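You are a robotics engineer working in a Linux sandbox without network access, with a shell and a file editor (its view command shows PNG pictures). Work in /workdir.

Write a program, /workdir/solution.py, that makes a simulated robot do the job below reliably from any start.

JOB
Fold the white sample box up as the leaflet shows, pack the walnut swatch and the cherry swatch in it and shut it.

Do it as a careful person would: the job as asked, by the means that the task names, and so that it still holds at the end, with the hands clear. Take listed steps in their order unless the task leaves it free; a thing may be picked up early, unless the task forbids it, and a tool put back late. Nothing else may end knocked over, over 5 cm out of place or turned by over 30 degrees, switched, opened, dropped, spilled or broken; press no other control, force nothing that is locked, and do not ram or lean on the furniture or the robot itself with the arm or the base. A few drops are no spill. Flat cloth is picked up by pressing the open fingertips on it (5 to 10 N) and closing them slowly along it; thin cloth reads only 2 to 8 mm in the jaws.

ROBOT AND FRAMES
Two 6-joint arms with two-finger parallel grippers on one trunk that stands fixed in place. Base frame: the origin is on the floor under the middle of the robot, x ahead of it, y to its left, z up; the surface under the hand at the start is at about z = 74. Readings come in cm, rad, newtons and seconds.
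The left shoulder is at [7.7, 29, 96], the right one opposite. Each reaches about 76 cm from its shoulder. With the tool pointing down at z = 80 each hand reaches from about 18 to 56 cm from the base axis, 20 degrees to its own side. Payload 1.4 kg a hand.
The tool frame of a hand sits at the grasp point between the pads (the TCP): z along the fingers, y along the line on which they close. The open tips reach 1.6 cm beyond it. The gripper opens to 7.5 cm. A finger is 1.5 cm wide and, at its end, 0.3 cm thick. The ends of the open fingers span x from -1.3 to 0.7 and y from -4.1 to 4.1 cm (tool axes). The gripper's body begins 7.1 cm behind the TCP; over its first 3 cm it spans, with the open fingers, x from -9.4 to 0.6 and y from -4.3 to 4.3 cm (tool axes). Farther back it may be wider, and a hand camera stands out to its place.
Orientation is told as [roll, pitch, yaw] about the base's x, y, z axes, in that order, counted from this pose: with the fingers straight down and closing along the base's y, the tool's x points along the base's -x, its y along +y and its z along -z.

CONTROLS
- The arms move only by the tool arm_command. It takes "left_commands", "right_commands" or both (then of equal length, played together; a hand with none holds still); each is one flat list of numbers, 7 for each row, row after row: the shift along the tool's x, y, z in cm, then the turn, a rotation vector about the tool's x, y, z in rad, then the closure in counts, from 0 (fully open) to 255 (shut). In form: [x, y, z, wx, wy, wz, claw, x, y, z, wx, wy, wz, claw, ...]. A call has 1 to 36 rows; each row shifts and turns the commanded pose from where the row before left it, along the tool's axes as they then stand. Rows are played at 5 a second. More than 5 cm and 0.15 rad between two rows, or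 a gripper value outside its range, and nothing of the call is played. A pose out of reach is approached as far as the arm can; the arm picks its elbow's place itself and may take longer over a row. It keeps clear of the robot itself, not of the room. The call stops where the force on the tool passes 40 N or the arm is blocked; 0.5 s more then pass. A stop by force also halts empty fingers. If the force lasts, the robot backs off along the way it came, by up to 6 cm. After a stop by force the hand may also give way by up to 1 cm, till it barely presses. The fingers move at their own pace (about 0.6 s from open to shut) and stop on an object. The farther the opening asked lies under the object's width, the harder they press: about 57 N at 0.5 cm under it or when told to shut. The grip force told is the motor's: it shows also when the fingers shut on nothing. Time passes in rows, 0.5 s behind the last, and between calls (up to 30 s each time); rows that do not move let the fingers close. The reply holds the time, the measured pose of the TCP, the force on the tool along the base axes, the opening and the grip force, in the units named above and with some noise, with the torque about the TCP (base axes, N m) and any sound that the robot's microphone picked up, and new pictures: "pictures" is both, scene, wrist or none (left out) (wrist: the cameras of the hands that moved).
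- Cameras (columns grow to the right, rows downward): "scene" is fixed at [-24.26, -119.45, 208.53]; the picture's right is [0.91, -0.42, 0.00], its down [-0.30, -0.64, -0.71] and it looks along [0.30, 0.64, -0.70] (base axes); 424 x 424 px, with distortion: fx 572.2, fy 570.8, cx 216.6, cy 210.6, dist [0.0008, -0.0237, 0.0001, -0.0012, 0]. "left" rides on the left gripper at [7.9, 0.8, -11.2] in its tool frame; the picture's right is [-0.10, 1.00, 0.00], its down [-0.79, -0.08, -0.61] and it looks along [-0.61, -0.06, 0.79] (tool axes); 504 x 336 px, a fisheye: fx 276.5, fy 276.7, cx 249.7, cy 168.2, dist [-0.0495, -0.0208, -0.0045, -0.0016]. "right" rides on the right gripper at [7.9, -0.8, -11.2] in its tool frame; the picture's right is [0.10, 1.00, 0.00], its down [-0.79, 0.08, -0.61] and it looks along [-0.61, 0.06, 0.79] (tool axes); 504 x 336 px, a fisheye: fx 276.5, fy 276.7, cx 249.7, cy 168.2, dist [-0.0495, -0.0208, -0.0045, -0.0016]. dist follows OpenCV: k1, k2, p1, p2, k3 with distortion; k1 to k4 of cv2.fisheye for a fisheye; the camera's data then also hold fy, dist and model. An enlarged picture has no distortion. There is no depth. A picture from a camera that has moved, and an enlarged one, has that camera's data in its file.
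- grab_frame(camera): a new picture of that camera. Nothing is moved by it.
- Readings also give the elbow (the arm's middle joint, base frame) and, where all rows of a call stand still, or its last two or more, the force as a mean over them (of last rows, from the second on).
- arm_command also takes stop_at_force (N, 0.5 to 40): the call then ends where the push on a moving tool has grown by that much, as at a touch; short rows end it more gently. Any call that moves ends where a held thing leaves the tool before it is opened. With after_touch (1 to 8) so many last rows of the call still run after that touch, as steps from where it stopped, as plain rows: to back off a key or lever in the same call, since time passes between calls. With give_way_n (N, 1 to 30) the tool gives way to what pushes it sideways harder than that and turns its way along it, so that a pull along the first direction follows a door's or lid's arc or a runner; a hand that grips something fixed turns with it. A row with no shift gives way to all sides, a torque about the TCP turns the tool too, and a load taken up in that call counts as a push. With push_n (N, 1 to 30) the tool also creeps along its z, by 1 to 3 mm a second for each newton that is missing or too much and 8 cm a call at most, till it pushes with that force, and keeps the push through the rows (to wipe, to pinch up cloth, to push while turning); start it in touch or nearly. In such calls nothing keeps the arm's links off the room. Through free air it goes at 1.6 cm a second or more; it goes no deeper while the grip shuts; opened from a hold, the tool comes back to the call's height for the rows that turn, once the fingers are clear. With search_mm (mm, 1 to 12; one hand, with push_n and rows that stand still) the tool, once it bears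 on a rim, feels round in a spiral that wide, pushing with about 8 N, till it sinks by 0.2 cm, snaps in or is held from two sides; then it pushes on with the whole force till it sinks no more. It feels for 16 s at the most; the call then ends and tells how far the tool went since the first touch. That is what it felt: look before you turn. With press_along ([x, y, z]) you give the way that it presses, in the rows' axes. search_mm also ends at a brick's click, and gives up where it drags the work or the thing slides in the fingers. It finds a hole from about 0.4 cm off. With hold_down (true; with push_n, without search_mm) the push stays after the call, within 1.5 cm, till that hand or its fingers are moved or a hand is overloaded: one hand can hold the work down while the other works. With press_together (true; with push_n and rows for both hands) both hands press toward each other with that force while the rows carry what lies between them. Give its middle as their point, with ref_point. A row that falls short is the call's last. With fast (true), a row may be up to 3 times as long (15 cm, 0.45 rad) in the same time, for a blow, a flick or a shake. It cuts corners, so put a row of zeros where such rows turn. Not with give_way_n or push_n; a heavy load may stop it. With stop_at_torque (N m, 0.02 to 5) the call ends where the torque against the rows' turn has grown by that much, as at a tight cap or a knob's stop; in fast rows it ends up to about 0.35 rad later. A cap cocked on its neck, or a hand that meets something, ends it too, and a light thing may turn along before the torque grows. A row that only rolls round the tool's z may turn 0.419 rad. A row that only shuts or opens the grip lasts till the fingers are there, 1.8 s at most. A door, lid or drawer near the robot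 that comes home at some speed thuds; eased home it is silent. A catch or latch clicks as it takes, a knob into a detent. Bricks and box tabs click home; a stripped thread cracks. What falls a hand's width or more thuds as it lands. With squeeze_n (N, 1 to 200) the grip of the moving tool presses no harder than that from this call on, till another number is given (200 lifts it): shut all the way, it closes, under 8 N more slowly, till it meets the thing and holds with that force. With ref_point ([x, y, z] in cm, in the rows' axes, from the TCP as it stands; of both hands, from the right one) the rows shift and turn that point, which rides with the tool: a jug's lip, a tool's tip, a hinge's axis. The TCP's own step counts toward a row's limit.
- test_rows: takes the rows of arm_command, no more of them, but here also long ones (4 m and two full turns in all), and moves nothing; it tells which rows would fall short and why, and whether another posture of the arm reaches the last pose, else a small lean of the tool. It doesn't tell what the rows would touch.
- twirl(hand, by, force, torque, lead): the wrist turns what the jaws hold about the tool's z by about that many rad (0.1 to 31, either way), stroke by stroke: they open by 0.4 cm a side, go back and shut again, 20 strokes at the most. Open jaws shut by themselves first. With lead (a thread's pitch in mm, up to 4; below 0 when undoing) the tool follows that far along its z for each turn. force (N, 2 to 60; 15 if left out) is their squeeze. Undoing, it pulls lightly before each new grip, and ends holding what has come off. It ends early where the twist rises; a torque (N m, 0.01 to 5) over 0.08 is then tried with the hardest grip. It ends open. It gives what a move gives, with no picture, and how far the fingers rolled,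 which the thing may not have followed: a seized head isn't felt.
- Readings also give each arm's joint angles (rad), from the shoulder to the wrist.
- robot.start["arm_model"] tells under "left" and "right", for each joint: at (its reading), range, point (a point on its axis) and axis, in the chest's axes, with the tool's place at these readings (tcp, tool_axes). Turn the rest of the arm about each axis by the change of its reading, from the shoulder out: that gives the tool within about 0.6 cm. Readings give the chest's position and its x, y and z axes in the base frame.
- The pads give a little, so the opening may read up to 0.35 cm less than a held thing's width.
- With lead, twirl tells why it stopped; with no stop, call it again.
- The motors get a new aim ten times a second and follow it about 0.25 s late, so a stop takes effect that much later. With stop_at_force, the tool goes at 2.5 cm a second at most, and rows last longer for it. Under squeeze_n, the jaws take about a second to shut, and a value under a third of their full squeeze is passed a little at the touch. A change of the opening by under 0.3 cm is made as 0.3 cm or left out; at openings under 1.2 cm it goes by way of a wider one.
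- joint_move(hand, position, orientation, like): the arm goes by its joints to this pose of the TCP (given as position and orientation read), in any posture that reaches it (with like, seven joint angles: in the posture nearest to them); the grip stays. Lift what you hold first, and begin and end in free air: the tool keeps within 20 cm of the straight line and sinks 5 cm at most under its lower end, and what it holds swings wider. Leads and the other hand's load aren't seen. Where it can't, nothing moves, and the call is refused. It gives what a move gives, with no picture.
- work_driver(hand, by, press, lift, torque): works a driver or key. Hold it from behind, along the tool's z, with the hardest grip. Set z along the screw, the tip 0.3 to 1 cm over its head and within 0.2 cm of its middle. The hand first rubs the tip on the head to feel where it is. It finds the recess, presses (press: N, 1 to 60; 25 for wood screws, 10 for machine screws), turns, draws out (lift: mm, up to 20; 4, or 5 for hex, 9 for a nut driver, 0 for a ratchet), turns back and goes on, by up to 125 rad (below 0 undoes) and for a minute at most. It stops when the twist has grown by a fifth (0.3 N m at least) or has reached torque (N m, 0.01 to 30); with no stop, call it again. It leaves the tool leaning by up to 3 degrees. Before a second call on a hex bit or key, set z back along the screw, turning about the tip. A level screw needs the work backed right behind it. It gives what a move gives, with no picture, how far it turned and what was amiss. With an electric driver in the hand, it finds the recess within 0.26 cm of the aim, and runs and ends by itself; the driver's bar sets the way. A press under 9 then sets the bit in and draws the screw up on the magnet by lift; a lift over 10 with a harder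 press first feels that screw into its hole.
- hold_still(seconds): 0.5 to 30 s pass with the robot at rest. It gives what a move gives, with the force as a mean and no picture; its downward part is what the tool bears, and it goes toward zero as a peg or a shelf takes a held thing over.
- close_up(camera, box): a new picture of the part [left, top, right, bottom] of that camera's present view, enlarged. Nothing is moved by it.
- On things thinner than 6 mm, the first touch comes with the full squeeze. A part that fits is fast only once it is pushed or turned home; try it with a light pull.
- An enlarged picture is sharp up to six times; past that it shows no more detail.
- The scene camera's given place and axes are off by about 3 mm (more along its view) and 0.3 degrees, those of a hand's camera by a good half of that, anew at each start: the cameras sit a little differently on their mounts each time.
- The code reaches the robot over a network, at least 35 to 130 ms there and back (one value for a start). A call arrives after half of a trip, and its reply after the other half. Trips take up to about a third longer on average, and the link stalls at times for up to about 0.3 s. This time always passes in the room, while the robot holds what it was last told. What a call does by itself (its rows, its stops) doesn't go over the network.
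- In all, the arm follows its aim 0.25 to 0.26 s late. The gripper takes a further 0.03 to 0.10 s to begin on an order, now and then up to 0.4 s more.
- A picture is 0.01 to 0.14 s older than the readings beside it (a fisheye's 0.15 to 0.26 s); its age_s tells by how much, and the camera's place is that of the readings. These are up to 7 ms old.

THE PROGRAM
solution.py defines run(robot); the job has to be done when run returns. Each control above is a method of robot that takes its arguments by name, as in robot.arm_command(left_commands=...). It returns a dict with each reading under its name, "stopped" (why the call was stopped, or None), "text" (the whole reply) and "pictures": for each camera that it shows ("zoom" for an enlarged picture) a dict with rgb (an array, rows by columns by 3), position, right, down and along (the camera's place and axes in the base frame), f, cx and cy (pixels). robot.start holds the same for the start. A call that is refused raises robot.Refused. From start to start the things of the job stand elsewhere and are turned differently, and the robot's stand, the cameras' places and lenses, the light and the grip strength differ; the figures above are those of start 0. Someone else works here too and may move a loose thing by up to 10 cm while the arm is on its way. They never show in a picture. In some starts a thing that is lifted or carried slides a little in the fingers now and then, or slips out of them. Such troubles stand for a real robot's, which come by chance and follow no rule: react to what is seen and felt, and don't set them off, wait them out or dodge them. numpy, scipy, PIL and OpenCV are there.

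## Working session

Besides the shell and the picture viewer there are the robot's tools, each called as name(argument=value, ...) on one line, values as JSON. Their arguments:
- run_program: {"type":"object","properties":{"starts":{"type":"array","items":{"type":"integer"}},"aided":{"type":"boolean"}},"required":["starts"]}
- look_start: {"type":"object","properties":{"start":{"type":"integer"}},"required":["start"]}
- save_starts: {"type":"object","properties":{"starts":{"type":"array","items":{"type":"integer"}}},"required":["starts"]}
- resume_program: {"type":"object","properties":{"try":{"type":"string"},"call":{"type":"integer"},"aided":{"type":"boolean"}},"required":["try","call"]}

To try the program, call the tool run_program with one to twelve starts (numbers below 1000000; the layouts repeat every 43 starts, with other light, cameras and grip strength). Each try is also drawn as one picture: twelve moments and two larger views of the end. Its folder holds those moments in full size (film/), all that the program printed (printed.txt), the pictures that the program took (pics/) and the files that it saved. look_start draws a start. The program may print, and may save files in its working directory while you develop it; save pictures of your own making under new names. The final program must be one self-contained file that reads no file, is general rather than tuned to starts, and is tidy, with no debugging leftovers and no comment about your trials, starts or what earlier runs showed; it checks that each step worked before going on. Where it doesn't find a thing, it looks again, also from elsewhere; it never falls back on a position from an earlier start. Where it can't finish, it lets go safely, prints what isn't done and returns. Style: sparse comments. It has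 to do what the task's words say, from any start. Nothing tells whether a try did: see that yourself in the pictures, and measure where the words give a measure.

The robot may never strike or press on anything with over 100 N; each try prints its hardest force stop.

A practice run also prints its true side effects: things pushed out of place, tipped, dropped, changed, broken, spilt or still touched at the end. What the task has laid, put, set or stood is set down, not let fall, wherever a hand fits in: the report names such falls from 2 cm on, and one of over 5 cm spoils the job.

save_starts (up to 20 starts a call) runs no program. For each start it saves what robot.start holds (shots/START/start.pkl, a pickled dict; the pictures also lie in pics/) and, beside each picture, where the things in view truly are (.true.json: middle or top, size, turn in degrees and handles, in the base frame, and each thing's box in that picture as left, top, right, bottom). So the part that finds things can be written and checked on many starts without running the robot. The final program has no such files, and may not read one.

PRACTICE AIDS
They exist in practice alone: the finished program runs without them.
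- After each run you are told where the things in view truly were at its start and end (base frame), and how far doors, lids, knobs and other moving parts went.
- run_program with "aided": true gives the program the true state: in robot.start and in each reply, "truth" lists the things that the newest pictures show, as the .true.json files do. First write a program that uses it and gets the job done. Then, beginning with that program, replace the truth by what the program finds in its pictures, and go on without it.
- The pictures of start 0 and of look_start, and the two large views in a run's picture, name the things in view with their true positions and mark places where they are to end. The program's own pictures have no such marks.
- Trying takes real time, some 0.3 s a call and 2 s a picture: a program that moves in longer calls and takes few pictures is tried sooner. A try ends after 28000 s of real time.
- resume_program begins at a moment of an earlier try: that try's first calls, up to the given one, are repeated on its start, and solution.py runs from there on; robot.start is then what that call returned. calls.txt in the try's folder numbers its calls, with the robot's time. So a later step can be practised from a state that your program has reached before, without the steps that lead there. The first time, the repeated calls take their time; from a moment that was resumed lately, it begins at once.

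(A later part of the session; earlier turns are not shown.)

```bash
cd /workdir; cat src/00_head.py src/10_blank.py src/20_arm.py
```

```text
"""Folds the sample box from its flat blank, packs the two swatches and shuts the lid.

Lengths are in cm, forces in N. The box frame has its origin under the middle of the base, u towards
the far side wall, v towards the lid and z up.
"""
import re
from collections import Counter, namedtuple
from contextlib import suppress
from copy import deepcopy
from itertools import product

import cv2
import numpy as np
from scipy.spatial.transform import Rotation

rad, deg, norm = np.radians, np.degrees, np.linalg.norm
U, V, Z = np.eye(3)
HANDS = ('left', 'right')


class Trouble(Exception):
    pass


def skew(a):
    return np.array([[0, -a[2], a[1]], [a[2], 0, -a[0]], [-a[1], a[0], 0]])


def rv(w):
    angle = norm(w)
    K = skew(np.asarray(w) / max(angle, 1e-12))
    return np.eye(3) + np.sin(angle) * K + (1 - np.cos(angle)) * K @ K


def rvec(R):
    return Rotation.from_matrix(R).as_rotvec()


def turn(axis, degrees):
    return rv(rad(degrees) * np.asarray(axis, float))


def cross(a, b):
    return a[..., [1, 2, 0]] * b[..., [2, 0, 1]] - a[..., [2, 0, 1]] * b[..., [1, 2, 0]]


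def dot(a, b):
    return np.sum(a * b, -1)


def unit(a):
    return a / (norm(a, axis=-1, keepdims=True) + 1e-12)


def heading(degrees):
    return np.array([np.cos(rad(degrees)), np.sin(rad(degrees)), 0])


def bearing(a):
    return deg(np.arctan2(a[1], a[0]))


def down(yaw=0, lean=0, towards=0):
    """Tool pointing down with its body towards yaw, then leant so that the fingers point towards a heading."""
    return turn(heading(towards - 90), lean) @ turn(Z, yaw) @ np.diag([-1.0, 1.0, -1.0])


# The blank

CARD = 0.3


def mirrored(half):
    return half + [(-u, v) for u, v in half[::-1]]


def blank_panels():
    """name: parent, a point of the crease, the way the panel lies from it, its convex outlines."""
    tabs = [[(s * 3.9, -18.18), (s * 7.0, -18.18), (s * 7.2, -17.88), (s * 3.7, -17.88)] for s in (1, -1)]
    panels = {
        'base': (None, (0, 0), (1, 0), [mirrored([(9.65, -8.16), (9.65, 8.17)])]),
        'front': ('base', (0, -8.16), (0, -1), [mirrored([(9.8, -12.86), (9.8, -8.16)])]),
        'top': ('front', (0, -12.86), (0, -1), [mirrored([(9.45, -13.54), (9.45, -12.86)])]),
        'inner': ('top', (0, -13.54), (0, -1), [mirrored([(9.25, -17.88), (9.45, -13.54)])] + tabs),
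        'back': ('base', (0, 8.17), (0, 1), [mirrored([(9.65, 8.17), (9.65, 12.87)])]),
        'lid': ('back', (0, 12.87), (0, 1), [mirrored([(9.2, 12.87), (9.2, 28.13)])]),
        'tuck': ('lid', (0, 28.13), (0, 1), [mirrored([(8.7, 28.13), (7.5, 32.0)])])}
    for s, at in ((1, 'far '), (-1, 'near ')):
        for name, parent, crease, way, shape in (
                ('side', 'base', (9.65, 0), (s, 0), [(9.65, -7.82), (14.37, -7.82), (14.37, 7.82), (9.65, 7.82)]),
                ('front ear', at + 'side', (0, -7.82), (0, -1),
                 [(10.03, -7.82), (10.03, -13.64), (13.22, -13.64), (14.22, -11.6), (14.22, -7.82)]),
                ('back ear', at + 'side', (0, 7.82), (0, 1),
                 [(10.03, 7.82), (14.22, 7.82), (14.22, 11.3), (13.22, 13.3), (10.03, 13.3)]),
                ('wing', 'lid', (9.2, 0), (s, 0),
                 [(9.2, 13.45), (9.95, 13.65), (10.75, 14.15), (11.5, 15.0), (12.3, 16.15), (13.1, 17.8), (13.1, 26.0),
                  (9.2, 27.45)])):
            panels[at + name] = (parent, (s * crease[0], crease[1]), way, [[(s * u, v) for u, v in shape]])
    return panels


def borders(shape):
    """Start, direction, length and outward normal of each side of a convex outline."""
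    start = np.array(shape, float)
    step = np.roll(start, -1, 0) - start
    out = unit(step)[:, ::-1] * [1, -1]
    return start, unit(step), norm(step, axis=1), out * np.sign(out[0] @ (start[0] - start.mean(0)))


BLANK = blank_panels()
NAMES = list(BLANK)
PIECES = [(i, *borders(shape)) for i, name in enumerate(NAMES) for shape in BLANK[name][3]]
CREASE = np.array([[*BLANK[name][1], CARD / 2] for name in NAMES])
WAY = np.array([[*BLANK[name][2], 0.0] for name in NAMES])
HINGE = cross(WAY, Z)
PARENT = [None] + [NAMES.index(BLANK[name][0]) for name in NAMES[1:]]


def carried():
    """[i, j] tells whether panel j swings with the crease of panel i."""
    below = np.eye(len(NAMES), dtype=bool)
    for i in range(len(NAMES) - 1, 0, -1):
        below[PARENT[i]] |= below[i]
    return below


def joined(points):
    return np.any([(points @ out.T - dot(start, out) < 0.02).all(1) for _, start, _, _, out in PIECES], 0)


def outline(step=0.4):
    """Samples along all borders: panel, point, outward normal, and whether the border is a crease."""
    rows = []
    for i, *sides in PIECES:
        for start, way, length, out in zip(*sides):
            n = max(1, int(length / step))
            points = start + ((np.arange(n) + 0.5) / n * length)[:, None] * way
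            rows += [[i, *p, CARD / 2, *out, 0, crease] for p, crease in zip(points, joined(points + 0.05 * out))]
    rows = np.array(rows)
    return rows[:, 0].astype(int), rows[:, 1:4], rows[:, 4:7], rows[:, 7] > 0


def prism(i, start, way, length, out):
    """The planes that bound a piece, and which of them are cut edges."""
    cut = ~joined(start + way * length[:, None] / 2 + 0.05 * out)
    return i, np.vstack([np.pad(out, ((0, 0), (0, 1))), Z, -Z]), np.r_[dot(start, out), CARD, 0], np.r_[cut, False, False]


CARRIED, PRISMS = carried(), [prism(*piece) for piece in PIECES]
PRISMS += [(0, np.vstack([np.eye(3), -np.eye(3)]), np.array([u + 1.8, -7.3, CARD + 0.01, 1.8 - u, 7.7, 0]), np.ones(6, bool))
           for u in (-5.45, 5.45)]  # the slots for the tabs
EDGE_PANEL, EDGE_POINT, EDGE_OUT, EDGE_JOINED = outline()
RIM, EVERY = np.flatnonzero(~EDGE_JOINED)[::3], np.ones(len(NAMES), bool)


class Shape:
    """The blank with its base at (B, c) and its creases at the given angles."""

    def __init__(self, B, c, angles):
        self.R, self.t = np.empty((len(NAMES), 3, 3)), np.empty((len(NAMES), 3))
        self.R[0], self.t[0], self.angles = B, c, angles
        for i in range(1, len(NAMES)):
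            j = PARENT[i]
            self.R[i] = self.R[j] @ rv(angles[i] * HINGE[i])
            self.t[i] = self.t[j] + (self.R[j] - self.R[i]) @ CREASE[i]

    def angle(self, name):
        return deg(self.angles[NAMES.index(name)])

    def folded(self, folds):
        angles = [rad(folds[name]) if name in folds else a for name, a in zip(NAMES, self.angles)]
        return Shape(self.R[0], self.t[0], angles)

    def at(self, name, u, v, z=CARD / 2):
        i = NAMES.index(name)
        return self.R[i] @ [u, v, z] + self.t[i]

    def flat(self):
        """The panels that lie on the table."""
        return [name for name, R, t in zip(NAMES, self.R, self.t) if R[2, 2] > 0.99 and abs(t[2] - self.t[0, 2]) < 2]

    def axes(self, name):
        return self.R[NAMES.index(name)]

    def edge(self, idx, face):
        """Points on one face of the card, and the outward and face normals there."""
        R = self.R[EDGE_PANEL[idx]]
        local = EDGE_POINT[idx] + np.multiply.outer(face, Z) * CARD / 2
        return (np.einsum('nij,nj->ni', R, local) + self.t[EDGE_PANEL[idx]],
                np.einsum('nij,nj->ni', R, EDGE_OUT[idx]), R[:, :, 2])

    def cast(self, eye, rays, panels=EVERY, behind=(np.inf, False)):
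        """How far each ray runs till it meets one of these panels, and whether it meets a cut edge there."""
        first, cut = (np.broadcast_to(value, len(rays)).copy() for value in behind)
        for i, normals, offsets, cuts in PRISMS:
            if panels[i]:
                normals = normals @ self.R[i].T
                speed = normals @ rays.T
                reach = (offsets - normals @ (eye - self.t[i]))[:, None] / (speed + 1e-12)
                enter = np.where(speed < 0, reach, 0)
                last = enter.max(0)
                met = np.flatnonzero((last < np.where(speed < 0, first, reach).min(0)) & (last > 0))
                first[met], cut[met] = last[met], cuts[enter[:, met].argmax(0)]
        return first, cut

    def seen(self, eye, blur=0.006):
        """Border samples that show white card against wood or a cut edge: index, face, and the way to the brown side."""
        idx, face = np.tile(np.arange(len(EDGE_POINT)), 2), np.repeat([1, -1], len(EDGE_POINT))
        P, out, up = self.edge(idx, face)
        ray, distance = unit(P - eye), norm(P - eye, axis=1)
        across = unit(cross(ray, cross(up, out)))
        (a, cut_a), (b, cut_b) = (self.cast(eye, ray + side * blur * across) for side in (1, -1))
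        white_a, white_b = np.isfinite(a) & ~cut_a, np.isfinite(b) & ~cut_b
        across *= np.where(white_a, -1, 1)[:, None]
        bare = (face * dot(ray, up) < 0) | (dot(ray, out) < -0.2) & (face * dot(across, up) < 0) & ~EDGE_JOINED[idx]
        keep = bare & (white_a != white_b) & (np.minimum(a, b) > distance - 0.8)
        return idx[keep], face[keep], across[keep]

    def insight(self, eye, target, names):
        """How well the angles of these creases can be told apart by a camera that looks at a point."""
        idx, face, brown = self.seen(eye, 0.008)
        points = self.edge(idx, face)[0]
        within = unit(points - eye) @ unit(target - eye) > 0.83
        swings = np.array([dot(cross(self.R[i] @ HINGE[i], points - self.R[i] @ CREASE[i] - self.t[i]), brown)
                           * CARRIED[i, EDGE_PANEL[idx]] * within for i in map(NAMES.index, names)])
        return np.linalg.slogdet(20 * np.eye(len(names)) + swings @ swings.T)[1] / len(names)

    def differs(self, other):
        return norm(self.edge(RIM, 0 * RIM)[0] - other.edge(RIM, 0 * RIM)[0], axis=1).max() > 0.9

    def gap(self, balls, skip=()):
        """Least distance from any of the balls to the card."""
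        best = np.inf
        for i, start, _, _, out in PIECES:
            if NAMES[i] not in skip:
                p = (balls[..., :3] - self.t[i]) @ self.R[i]
                beside = np.maximum((p[..., :2] @ out.T - dot(start, out)).max(-1), 0)
                best = np.minimum(best, (np.hypot(beside, p[..., 2] - CARD / 2) - CARD / 2 - balls[..., 3]).min(-1))
        return best


# The arms

SERVO = np.array([80, 80, 80, 10, 10, 10]) * 100.0  # N cm per rad
FLEX = rad([0.12, 0.05, 0.05, 0.3, 0.35, 0.5]) / 100  # rad per N cm
OPEN = 7.5
TIP = np.array([0.15, 0, 1.6])
WRIST = np.array([-4.4, 0, -16.62])
LINKS = [3.8] * 3 + [4.3] * 7 + [4.5]  # radii of the balls from the wrist to the elbow


def hand_balls():
    """Balls (x, y, z, r) that cover the shut hand in its tool frame, and the finger that each moves with."""
    balls = []
    for s in (-1, 1):
        for t in np.linspace(0, 1, 6):
            balls.append((0.4 + 0.3 * t, s * (0.1 + 1.5 * t), 1.3 - 6.4 * t, 0.35 + 0.7 * t, s))
            balls.append((-0.2 - 6.7 * t, s * (0.1 + 1.8 * t), 1.3 - 5.9 * t, 0.35 + 0.8 * t, s))
    balls += [(x, y, -6.9, 1.1, 0) for x in (-9.2, -4.4, 0.4) for y in (-5.7, -1.9, 1.9, 5.7)]
    balls += [(-4.4, 0, z, 3.0, 0) for z in (-11, -14, -16.5)]
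    balls += [(3.5, 0, -12.2, 1.2, 0), (6.3, 0, -12.2, 1.2, 0), (9.3, 0, -11.9, 2.3, 0)]
    return np.array(balls)


HAND = hand_balls()
FINGERS = HAND[:, 4] != 0
ZERO = np.zeros(3)


class Step(namedtuple('Step', 'at R point width force torque', defaults=(TIP, OPEN, ZERO, ZERO))):
    """A point of the tool at a place, with the load that the hand exerts there; may hold arrays of them."""

    @property
    def tcp(self):
        return self.at - dot(self.R, self.point[..., None, :])

    def raised(self, height):
        return Step(self.at + height * Z, self.R, self.point, self.width)

    def moved(self, R, t):
        return Step(self.at @ R.T + t, R @ self.R, self.point, self.width, self.force @ R.T, self.torque @ R.T)


def lowest(R):
    """The corner of the fingertip that meets the table first."""
    return TIP - 0.55 * np.clip(R[2, 0] * 10, -1, 1) * U


def with_radii(middles, radii):
    return np.concatenate([middles, np.broadcast_to(np.reshape(radii, (-1, 1)), middles.shape[:-1] + (1,))], -1)


def hand_at(p, R, width):
    local = HAND[:, :3] + np.multiply.outer(np.divide(width, 2), np.outer(HAND[:, 4], V))
    return with_radii(local @ np.swapaxes(R, -1, -2) + p[..., None, :], HAND[:, 3])


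def read_pose(reply, hand):
    R = Rotation.from_euler('xyz', reply[hand + '_orientation']).as_matrix() @ down()
    return np.array(reply[hand + '_position'], float), R


class Arm:
    """Kinematics and state of one arm. Joint angles are true ones: the reading plus self.offset."""

    def __init__(self, start, hand):
        model = start['arm_model'][hand]
        chest, origin = np.array(start['chest axes'], float).T, np.array(start['chest position'], float)
        self.hand = hand
        self.side = 1 if hand == 'left' else -1
        self.joints = [i for i, a in enumerate(model['axis']) if norm(a) > 0.5]
        self.home, self.range = np.array(model['at'])[self.joints], np.array(model['range'])[self.joints]
        self.point = np.array(model['point'])[self.joints] @ chest.T + origin
        self.axis = unit(np.array(model['axis'])[self.joints] @ chest.T)
        self.K = np.array([skew(a) for a in self.axis])
        self.tcp = chest @ model['tcp'] + origin
        self.tool = Rotation.from_matrix(chest @ np.array(model['tool_axes']).T).as_matrix()
        p, R, points, _ = self.fk(np.array([0, 0, 0, 0, np.pi / 2, 0]))
        self.links = np.diff(np.vstack([points[:4], p + R @ WRIST]) @ [1j, 0, 1])
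        self.range[2, 0] = 0.3 - np.angle(self.links[2] / self.links[1])
        self.offset, self.claw, self.holding, self.load, self.adrift = np.zeros(6), 0, None, np.zeros((0, 4)), False
        self.read(start)
        self.aim, self.aim_pose = self.reading, read_pose(start, hand)

    def read(self, reply):
        self.reading = np.array(reply[self.hand + '_joint angles'])[self.joints]
        self.width = reply[self.hand + '_gripper_width']
        self.force = np.array(reply[self.hand + '_wrist_force'])

    @property
    def q(self):
        return self.reading + self.offset - (self.aim - self.reading) * SERVO * FLEX

    def fk(self, q):
        """TCP, tool axes, and a point and the direction of each joint's axis."""
        d = (q - self.home)[..., None, None]
        steps = np.eye(3) + np.sin(d) * self.K + (1 - np.cos(d)) * (self.K @ self.K)
        R, t = np.eye(3), np.zeros(3)
        points, axes = np.empty(q.shape + (3,)), np.empty(q.shape + (3,))
        for i in range(6):
            points[..., i, :], axes[..., i, :] = R @ self.point[i] + t, R @ self.axis[i]
            R = R @ steps[..., i, :, :]
            t = points[..., i, :] - R @ self.point[i]
        return R @ self.tcp + t, R @ self.tool, points, axes

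    def where(self, point=TIP):
        p, R = self.fk(self.q)[:2]
        return p + R @ point

    def ik(self, p, R):
        """Joint angles for a pose, elbow up; a pose out of reach gives a straight elbow."""
        shoulder, upper, lower, last = self.links
        wrist = p + R @ WRIST - self.point[0]
        radial = unit(wrist * [1, 1, 0])
        lateral = cross(Z, radial)
        axis = unit(cross(R[..., 2], lateral))
        pitch = (np.arctan2(dot(axis, radial), axis[..., 2]) + np.pi / 2) % (2 * np.pi)
        span = wrist[..., 2] + 1j * dot(wrist, radial) - shoulder - last * np.exp(1j * pitch)
        cosine = (abs(span) ** 2 - abs(upper) ** 2 - abs(lower) ** 2) / (2 * abs(upper * lower))
        elbow = np.arccos(np.clip(cosine, -1, 1)) - np.angle(lower / upper)
        lift = np.angle(span / (upper + lower * np.exp(1j * elbow)))
        return np.stack([-self.side * np.arctan2(wrist[..., 1], wrist[..., 0]), lift, elbow, pitch - lift - elbow,
                         np.arccos(np.clip(-self.side * dot(R[..., 2], lateral), -1, 1)),
                         self.side * np.arctan2(-dot(R[..., 1], axis), -dot(R[..., 0], axis))], -1)

    def margin(self, q):
        """Distance in rad to the nearest joint limit."""
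        return np.minimum(q - self.offset - self.range[:, 0], self.range[:, 1] - q + self.offset).min(-1)

    def solve(self, step):
        """Joint angles for a step, and those to aim at, so that the soft joints exert its load there."""
        q = self.ik(step.tcp, step.R)
        _, _, points, axes = self.fk(q)
        moment = cross(step.at[..., None, :] - points, step.force[..., None, :]) + step.torque[..., None, :]
        return q, q + dot(axes, moment) * (1 / SERVO + FLEX)

    def balls(self, q, width=None):
        p, R, points, axes = self.fk(q)
        elbow, wrist, fifth = (points[..., i, :] for i in (2, 3, 4))
        knee = elbow - 5.8 * cross(axes[..., 2, :], unit(wrist - elbow))
        motor = fifth + 3.1 * self.side * axes[..., 4, :]
        links = np.stack([*np.linspace(wrist, motor, 3), *np.linspace(knee, wrist, 7), elbow], -2)
        load = self.load[:, :3] @ np.swapaxes(R, -1, -2) + p[..., None, :]
        return np.concatenate([hand_at(p, R, self.width if width is None else width),
                               with_radii(links, LINKS), with_radii(load, self.load[:, 3])], -2)


def ball_gap(A, B):
    """Least gap between the balls A (..., n, 4) and the balls B (m, 4)."""
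    squares = dot(A[..., :3], A[..., :3])[..., None] + dot(B[:, :3], B[:, :3]) - 2 * A[..., :3] @ B[:, :3].T
    return ((np.sqrt(np.abs(squares)) - B[:, 3]).min(-1) - A[..., 3]).min(-1)


def block_gap(balls, middle, half, R=np.eye(3)):
    outside = np.abs((balls[..., :3] - middle) @ R) - half
    return (norm(np.maximum(outside, 0), axis=-1) + np.minimum(outside.max(-1), 0) - balls[..., 3]).min(-1)
```

```bash
cd /workdir; cat src/40_cell.py src/50_plan.py
```

```text
# Moving and looking

PLATFORM = np.array([3.65, 0, 82.15]), np.array([13.65, 45, 4.35])
TABLE = 74.0
WIDE, NARROW = [20, 0, 484, 335], [90, 0, 410, 20]  # parts of a hand camera's picture


class Cell:
    """The robot with what it knows of the table."""

    def __init__(self, robot):
        self.robot, self.reply = robot, robot.start
        self.arms = {hand: Arm(robot.start, hand) for hand in HANDS}
        self.box = Tracker(TABLE)
        self.things, self.swatches, self.top, self.view = {}, [], None, None
        self.clicks, self.doubts = 0, []
        self.random = np.random.default_rng(0)

    @property
    def table(self):
        return self.box.x[2]

    def inland(self, points):
        """How far points lie within the table's edges; under the robot these cannot be seen."""
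        start, _, _, out = self.top
        return (dot(start, out) - np.maximum(points[..., :2], [20, -np.inf]) @ out.T).min(-1)

    def shapes(self):
        """The box as it is believed to be, and as it may be instead."""
        shape = self.box.shape()
        return [shape] + [other for other in map(shape.folded, self.doubts) if other.differs(shape)]

    def other(self, arm):
        return self.arms['right' if arm.hand == 'left' else 'left']

    def take(self, reply):
        self.reply = reply
        self.clicks += sum(line.count('click') for line in reply['text'].splitlines() if line.startswith('heard'))
        for arm in self.arms.values():
            arm.read(reply)

    def rows(self, arm, path, pace):
        """Rows, with the aim after each, for a path of (joint angles, opening or None)."""
        rows, aim, (p, R), claw = [], arm.aim, arm.aim_pose, arm.claw
        for goal, width in path:
            goal, start, first = goal - arm.offset, aim, claw
            last = claw if width is None else 255 * np.clip(1 - width / OPEN, 0, 1)
            ends = [arm.fk(start + f * (goal - start))[:2] for f in np.linspace(0, 1, 5)]
            length = max(max(norm(b[0] - a[0]) / pace, norm(rvec(a[1].T @ b[1])) / min(0.13, pace / 20))
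                         for a, b in zip(ends, ends[1:]))
            n = max(1, int(np.ceil(4 * length)))
            for f in np.arange(1, n + 1) / n:
                aim, claw = start + f * (goal - start), first + f * (last - first)
                to, To = arm.fk(aim)[:2]
                rows.append(([*R.T @ (to - p), *rvec(R.T @ To), round(claw)], aim, (to, To)))
                p, R = to, To
        return rows

    def play(self, paths, pace=4.0, wait=0, **options):
        """Move the arms along their paths together; False if the robot stopped on the way."""
        rows = {arm: self.rows(arm, path, pace) for arm, path in paths.items()}
        n = max(map(len, rows.values())) + wait
        for r in rows.values():
            r += [([0] * 6 + r[-1][0][6:], *r[-1][1:])] * (n - len(r))
        for i in range(0, n, 36):
            commands = {a.hand + '_commands': [float(x) for row in r[i:i + 36] for x in row[0]] for a, r in rows.items()}
            self.take(self.robot.arm_command(**commands, **options))
            short = 'out of reach' in self.reply['text']
            slipped = re.search(r'row (\d+).*left the tool', self.reply['text'])
            for arm, r in rows.items():
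                row, arm.aim, arm.aim_pose = r[i:i + 36][-1]
                arm.claw = row[6]
                if self.reply['stopped'] or short:
                    arm.aim, arm.aim_pose, arm.adrift = arm.reading, read_pose(self.reply, arm.hand), True
            if slipped and not any(len(arm.load) for arm in rows):
                rest = {arm: [(aim + arm.offset, OPEN * (1 - row[6] / 255)) for row, aim, _ in r[i + int(slipped[1]) - 1:]]
                        for arm, r in rows.items()}
                return self.play(rest, pace, **options)
            if self.reply['stopped'] or short:
                return False
        return True

    def resume(self, arm):
        """After a stop the commanded pose is not known exactly; a joint move in free air sets it anew."""
        p, R = arm.aim_pose
        angles = Rotation.from_matrix(R @ down()).as_euler('xyz')
        with suppress(self.robot.Refused):
            self.take(self.robot.joint_move(hand=arm.hand, position=p.tolist(), orientation=angles.tolist(),
                                            like=list(self.reply[arm.hand + '_joint angles'])))
            arm.adrift = False

    def grip(self, arm, width, wait=2, **options):
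        return self.play({arm: [(arm.aim + arm.offset, width)]}, wait=wait, **options)

    def room(self, arm, q, width=None, other=None):
        """Clearance of an arm from the robot itself and from the things that stay where they are."""
        balls = arm.balls(q, width)
        gaps = [block_gap(balls, *block) for block in (PLATFORM, *self.things.values())]
        return np.min(gaps + ([] if other is None else [ball_gap(balls, other)]), 0) - 0.5

    def other_balls(self, arm):
        other = self.other(arm)
        return np.vstack([other.balls(other.q), other.balls(other.aim + other.offset)])

    def route(self, arm, goal, width, caution):
        """A path in joint space whose clearance grows away from its ends by caution cm a rad, or None."""
        shapes, other, start = self.shapes(), self.other_balls(arm), arm.aim + arm.offset

        def gap(q):
            balls = np.vstack([arm.balls(q, w) for w in {round(arm.width), round(width)}])
            return min(self.room(arm, q, max(width, arm.width), other) + 1, *(shape.gap(balls) for shape in shapes),
                       (balls[:, 2] - balls[:, 3]).min() - self.table)

        ends = [(q, gap(q) - 0.2, min(arm.margin(q) - 0.001, 0.05)) for q in (start, goal)]

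        def slack(q):
            if arm.margin(q) < min(m for _, _, m in ends):
                return -1
            return gap(q) - min(2.0, *(g + caution * norm(q - end) for end, g, _ in ends))

        def free(a, b):
            length, gone = norm((b - a) * [55, 55, 45, 28, 24, 12]) + 1e-6, 0
            while gone < length:
                s = slack(a + (b - a) * gone / length)
                if s < 0:
                    return False
                gone += max(0.7, s + 0.7)
            return slack(b) >= 0

        def raised(q, height):
            p, R = arm.fk(q)[:2]
            return arm.ik(p + height * Z, R)

        if free(start, goal):
            return [goal]
        trees = [[(start, None)], [(goal, None)]]
        seeds = [(k, raised(q, h)) for h in (4, 8, 14) for k, q in enumerate((start, goal))]
        for i in range(250):
            k, q = seeds[i] if i < len(seeds) else (i % 2, None)
            if q is None:
                q = start + self.random.random() * (goal - start) + self.random.normal(0, 0.15 + i / 600, 6)
            near = min(trees[k], key=lambda n: norm(n[0] - q))
            if not free(near[0], q):
                continue
            trees[k].append((q, near))
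            across = min(trees[1 - k], key=lambda n: norm(n[0] - q))
            if free(q, across[0]):
                halves = [[], []]
                for half, node in ((halves[k], trees[k][-1]), (halves[1 - k], across)):
                    while node:
                        half.append(node[0])
                        node = node[1]
                path, short = halves[0][::-1] + halves[1], []
                while len(path) > 1:
                    j = next(j for j in range(len(path) - 1, 0, -1) if j == 1 or free(path[0], path[j]))
                    path = path[j:]
                    short.append(path[0])
                return short
        return None

    def travel(self, arm, goal, width=None, wait=1):
        for caution in (4, 1.5, 0):
            if path := self.route(arm, goal, arm.width if width is None else width, caution):
                break
        else:
            raise Trouble(f'no free way for the {arm.hand} arm')
        if not self.play({arm: [(q, width) for q in path]}, wait=wait):
            raise Trouble(f'the {arm.hand} arm was stopped on its way')
        if arm.adrift:
            self.resume(arm)

    def settle(self, arm, q, within=0.2):
        """Work off what joint friction leaves of a move in free air."""
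        goal = arm.fk(q)
        for _ in range(4):
            if norm(arm.where() - goal[0] - goal[1] @ TIP) < within:
                return
            self.play({arm: [(arm.aim + arm.offset + q - arm.q, None)]}, wait=1)

    def snap(self, arm, box=WIDE):
        other = self.other(arm)
        picture = self.robot.close_up(camera=arm.hand, box=box)['pictures']['zoom']
        view = View(picture, other.balls(other.q)[len(HAND):])
        p, R = read_pose(self.reply, arm.hand)
        view.arm, view.q, view.mount = arm, arm.q - arm.offset, (R.T @ (view.eye - p), R.T @ view.M)
        self.box.place(view, self.box.x)
        return view

    def adopt(self, box):
        self.box = box
        for arm in self.arms.values():
            own = box.x[box.own(arm)]
            arm.offset = own[:6] + own[6:12]


# Planning

BARE, FAIR, GOOD, AMPLE = 0.1, 0.45, 0.9, 1.5  # merits of a plan, about its least clearance
OUTLINE = [0, 12, 24, 27, 32, 35, 36, 38, 41, 42, 44, 49]
FEET = [('base', u, v) for u in (-8, 8) for v in (-7, 7)] + [('lid', u, v) for u in (-6, 6) for v in (15, 25)]


def card_room(steps, shapes, touched):
    """Clearance of the hand from the table and from the raised panels; its fingers may meet the touched ones."""
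    balls = hand_at(steps.tcp, steps.R, steps.width)
    room = (balls[..., 2] - balls[..., 3] - shapes[0].t[0, 2])[..., HAND[:, 2] < -2].min((1, 2)) * 2
    for k, shape in shapes.items():
        here, flat = balls[:, k % balls.shape[1]], shape.flat()
        room = np.minimum(room, np.minimum(shape.gap(here[:, ~FINGERS], flat),
                                           shape.gap(here[:, FINGERS], flat + list(touched)) + 0.5))
    return room


def apart(worker, helpers, firm):
    """Gap between a working arm and each helping one; a rough pass leaves the likeliest for a fine one."""
    rough = ball_gap(helpers[0][:, OUTLINE], worker[0, 1::3][:, OUTLINE].reshape(-1, 4))
    near, gaps = np.argsort(-np.minimum(rough - 1.5, firm) - 0.01 * rough)[:20], np.full(len(rough), -1.0)
    gaps[near] = np.min([ball_gap(b[near], a[::-2].reshape(-1, 4)) for a, b in zip(worker, helpers)], 0) - 0.8
    return gaps


class Task:
    """The ways of doing one stroke. stroke(shape, *option) gives its steps and the creases' angles at each.

    The other hand does the helper's task meanwhile, and comes nearest at that task's step numbered nearest.
    """

    def __init__(self, shape, stroke, options, touched=(), liking=lambda *option: 0, helper=None, nearest=0):
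        self.stroke, self.options, self.helper, self.nearest = stroke, list(options), helper, nearest
        strokes = [stroke(shape, *option) for option in self.options]
        shapes = {k: shape.folded(folds) for k, (_, folds) in enumerate(strokes[0]) if folds is not None}
        self.steps = Step(*(np.array([[step[i] for step, _ in s] for s in strokes], float) for i in range(6)))
        self.room = card_room(self.steps, shapes, touched)
        self.liking = np.array([liking(*option) for option in self.options], float)
        if helper:
            room = card_room(Step(*(a[:, :1] for a in helper.steps)), shapes, ())
            helper.room = np.minimum(helper.room, room)

    def way(self, shape, option):
        return [step for step, _ in self.stroke(shape, *option)]


Plan = namedtuple('Plan', 'merit arm option help')


class Planner(Cell):

    def rate(self, arm, task, R=np.eye(3), t=ZERO):
        """The ways that this arm can take, their merits, and its balls as they stand and as they are commanded."""
        good = np.flatnonzero(task.room > 0)
        steps = Step(*(a[good] for a in task.steps)).moved(R, t)
        q, aim = arm.solve(steps)
        merit = np.minimum(task.room[good], 10 * np.minimum(arm.margin(q), arm.margin(aim)).min(1) - 0.3)
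        good, q, aim, width, merit = (a[merit > 0] for a in (good, q, aim, steps.width, merit))
        (p, R), (to, To) = arm.fk(q)[:2], arm.fk(aim)[:2]
        twist = np.arccos(np.minimum((np.sum(R * To, (2, 3)) - 1) / 2, 1))
        strain = np.maximum(norm(to - p, axis=2) / 11.5, twist / 0.35)
        balls = np.stack([arm.balls(q, width), arm.balls(aim, width)])
        room = [8 * (1 - strain), block_gap(balls, *PLATFORM).min(0) - 0.5]
        room += [block_gap(balls[0], *block) - 0.3 for block in self.things.values()]
        return good, np.minimum(np.min(room, (0, 2), initial=AMPLE), merit), balls

    def plan(self, task, R=np.eye(3), t=ZERO, least=0, enough=np.inf):
        """The best way to do a task, were the box first moved by (R, t)."""
        best, score, helper = Plan(-1, None, None, None), -np.inf, task.helper
        for arm in self.arms.values():
            good, merit, balls = self.rate(arm, task, R, t)
            if helper and merit.max(initial=0) > least:
                ways, firm, bodies = self.rate(self.other(arm), helper, R, t)
                if not len(ways):
                    continue
            for i in np.argsort(-worth(merit, task.liking[good]))[:16]:
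                value, liking, option = merit[i], task.liking[good[i]], None
                if value > least and worth(value, liking) > score and helper:
                    both = np.minimum(firm, apart(balls[:, i], bodies[:, :, helper.nearest], firm))
                    j = np.argmax(worth(both, helper.liking[ways]))
                    value, option = min(value, both[j]), helper.options[ways[j]]
                if value > least and worth(value, liking) > score:
                    best, score = Plan(value, arm, task.options[good[i]], option), worth(value, liking)
                if best.merit > enough:
                    return best
        return best

    def stands(self, shape, R, t):
        """Room that the box would have on the table, were it moved by (R, t)."""
        feet = np.array([shape.at(*foot) for foot in FEET if foot[0] in shape.flat()]) @ R.T + t
        rim = with_radii(shape.edge(RIM, 0 * RIM)[0] @ R.T + t, 0)
        return min(self.inland(feet).min(), *(block_gap(rim, *block) for block in (PLATFORM, *self.things.values())))

    def ease(self, tasks, least, R=np.eye(3), t=ZERO, enough=GOOD):
        """The merit of the hardest of these tasks, or 0 if it is below least."""
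        for task in tasks:
            enough = min(enough, self.plan(task, R, t, least, enough).merit)
            if enough < least:
                return 0
        return enough

    def sure_ease(self, tasks, least, centre, way, angle):
        """As ease, for a move of the box that may end a little off."""
        merit = self.ease(tasks, least, *motion(centre, way, angle))
        for x, y, slip in ((1, 1, -3.5), (1, -1, 3.5), (-1, 1, 3.5), (-1, -1, -3.5)):
            if merit > max(least, 0.35):
                merit = 0.35 + self.ease(tasks, max(least - 0.35, BARE), *motion(centre, way + [x, y, 0], angle + slip),
                                         merit - 0.35)
        return merit * (merit > least)

    def best_move(self, lines):
        """A small shift and turn of the box that brings the first line of tasks well within reach, and more if it can."""
        shape, (*_, yaw), best, score = self.box.shape(), self.box.pose, None, -np.inf
        centre, least = shape.t[0], min(self.stands(shape, np.eye(3), ZERO) - 0.3, 0.8)
        bonus = 0.5 * (len(lines) > 1)
        turns = (np.arange(-45, 76, 15) - yaw + 180) % 360 - 180 if 'lid' in shape.flat() else [0]
        moves = [(np.array([x, y, centre[2]]) - centre, angle)
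                 for x, y, angle in product(np.arange(25, 50, 2.), np.arange(-22, 23, 4.), turns)]
        for cost, way, angle in sorted(((norm(w) / 25 + abs(a) / 50, w, a) for w, a in moves), key=lambda m: m[0]):
            if bonus - cost < score:
                break
            if settled(way, angle) or any(self.stands(shape, *motion(centre, f * way, f * angle)) < room
                                          for f, room in ((1, 1.5), (0.75, least), (0.5, least), (0.25, least))):
                continue
            if merit := self.sure_ease(lines[0], max(BARE, GOOD + (score + cost - bonus) / 2.5), centre, way, angle):
                R, t = motion(centre, way, angle)
                value = 2.5 * (merit - GOOD) - cost + 0.5 * any(self.ease(line, 0.7, R, t, 0.7) for line in lines[1:])
                if value > score:
                    best, score = (way, angle), value
        if best is None:
            raise Trouble('there is no place for the box where both hands reach it')
        return best


def settled(way, angle):
    return norm(way) < 1 and abs(angle) < 3.5


def worth(merit, liking):
    return merit + liking + 3 * np.minimum(merit - 0.6, 0)


def motion(centre, way, angle):
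    R = turn(Z, angle)
    return R, centre + way - R @ centre
```

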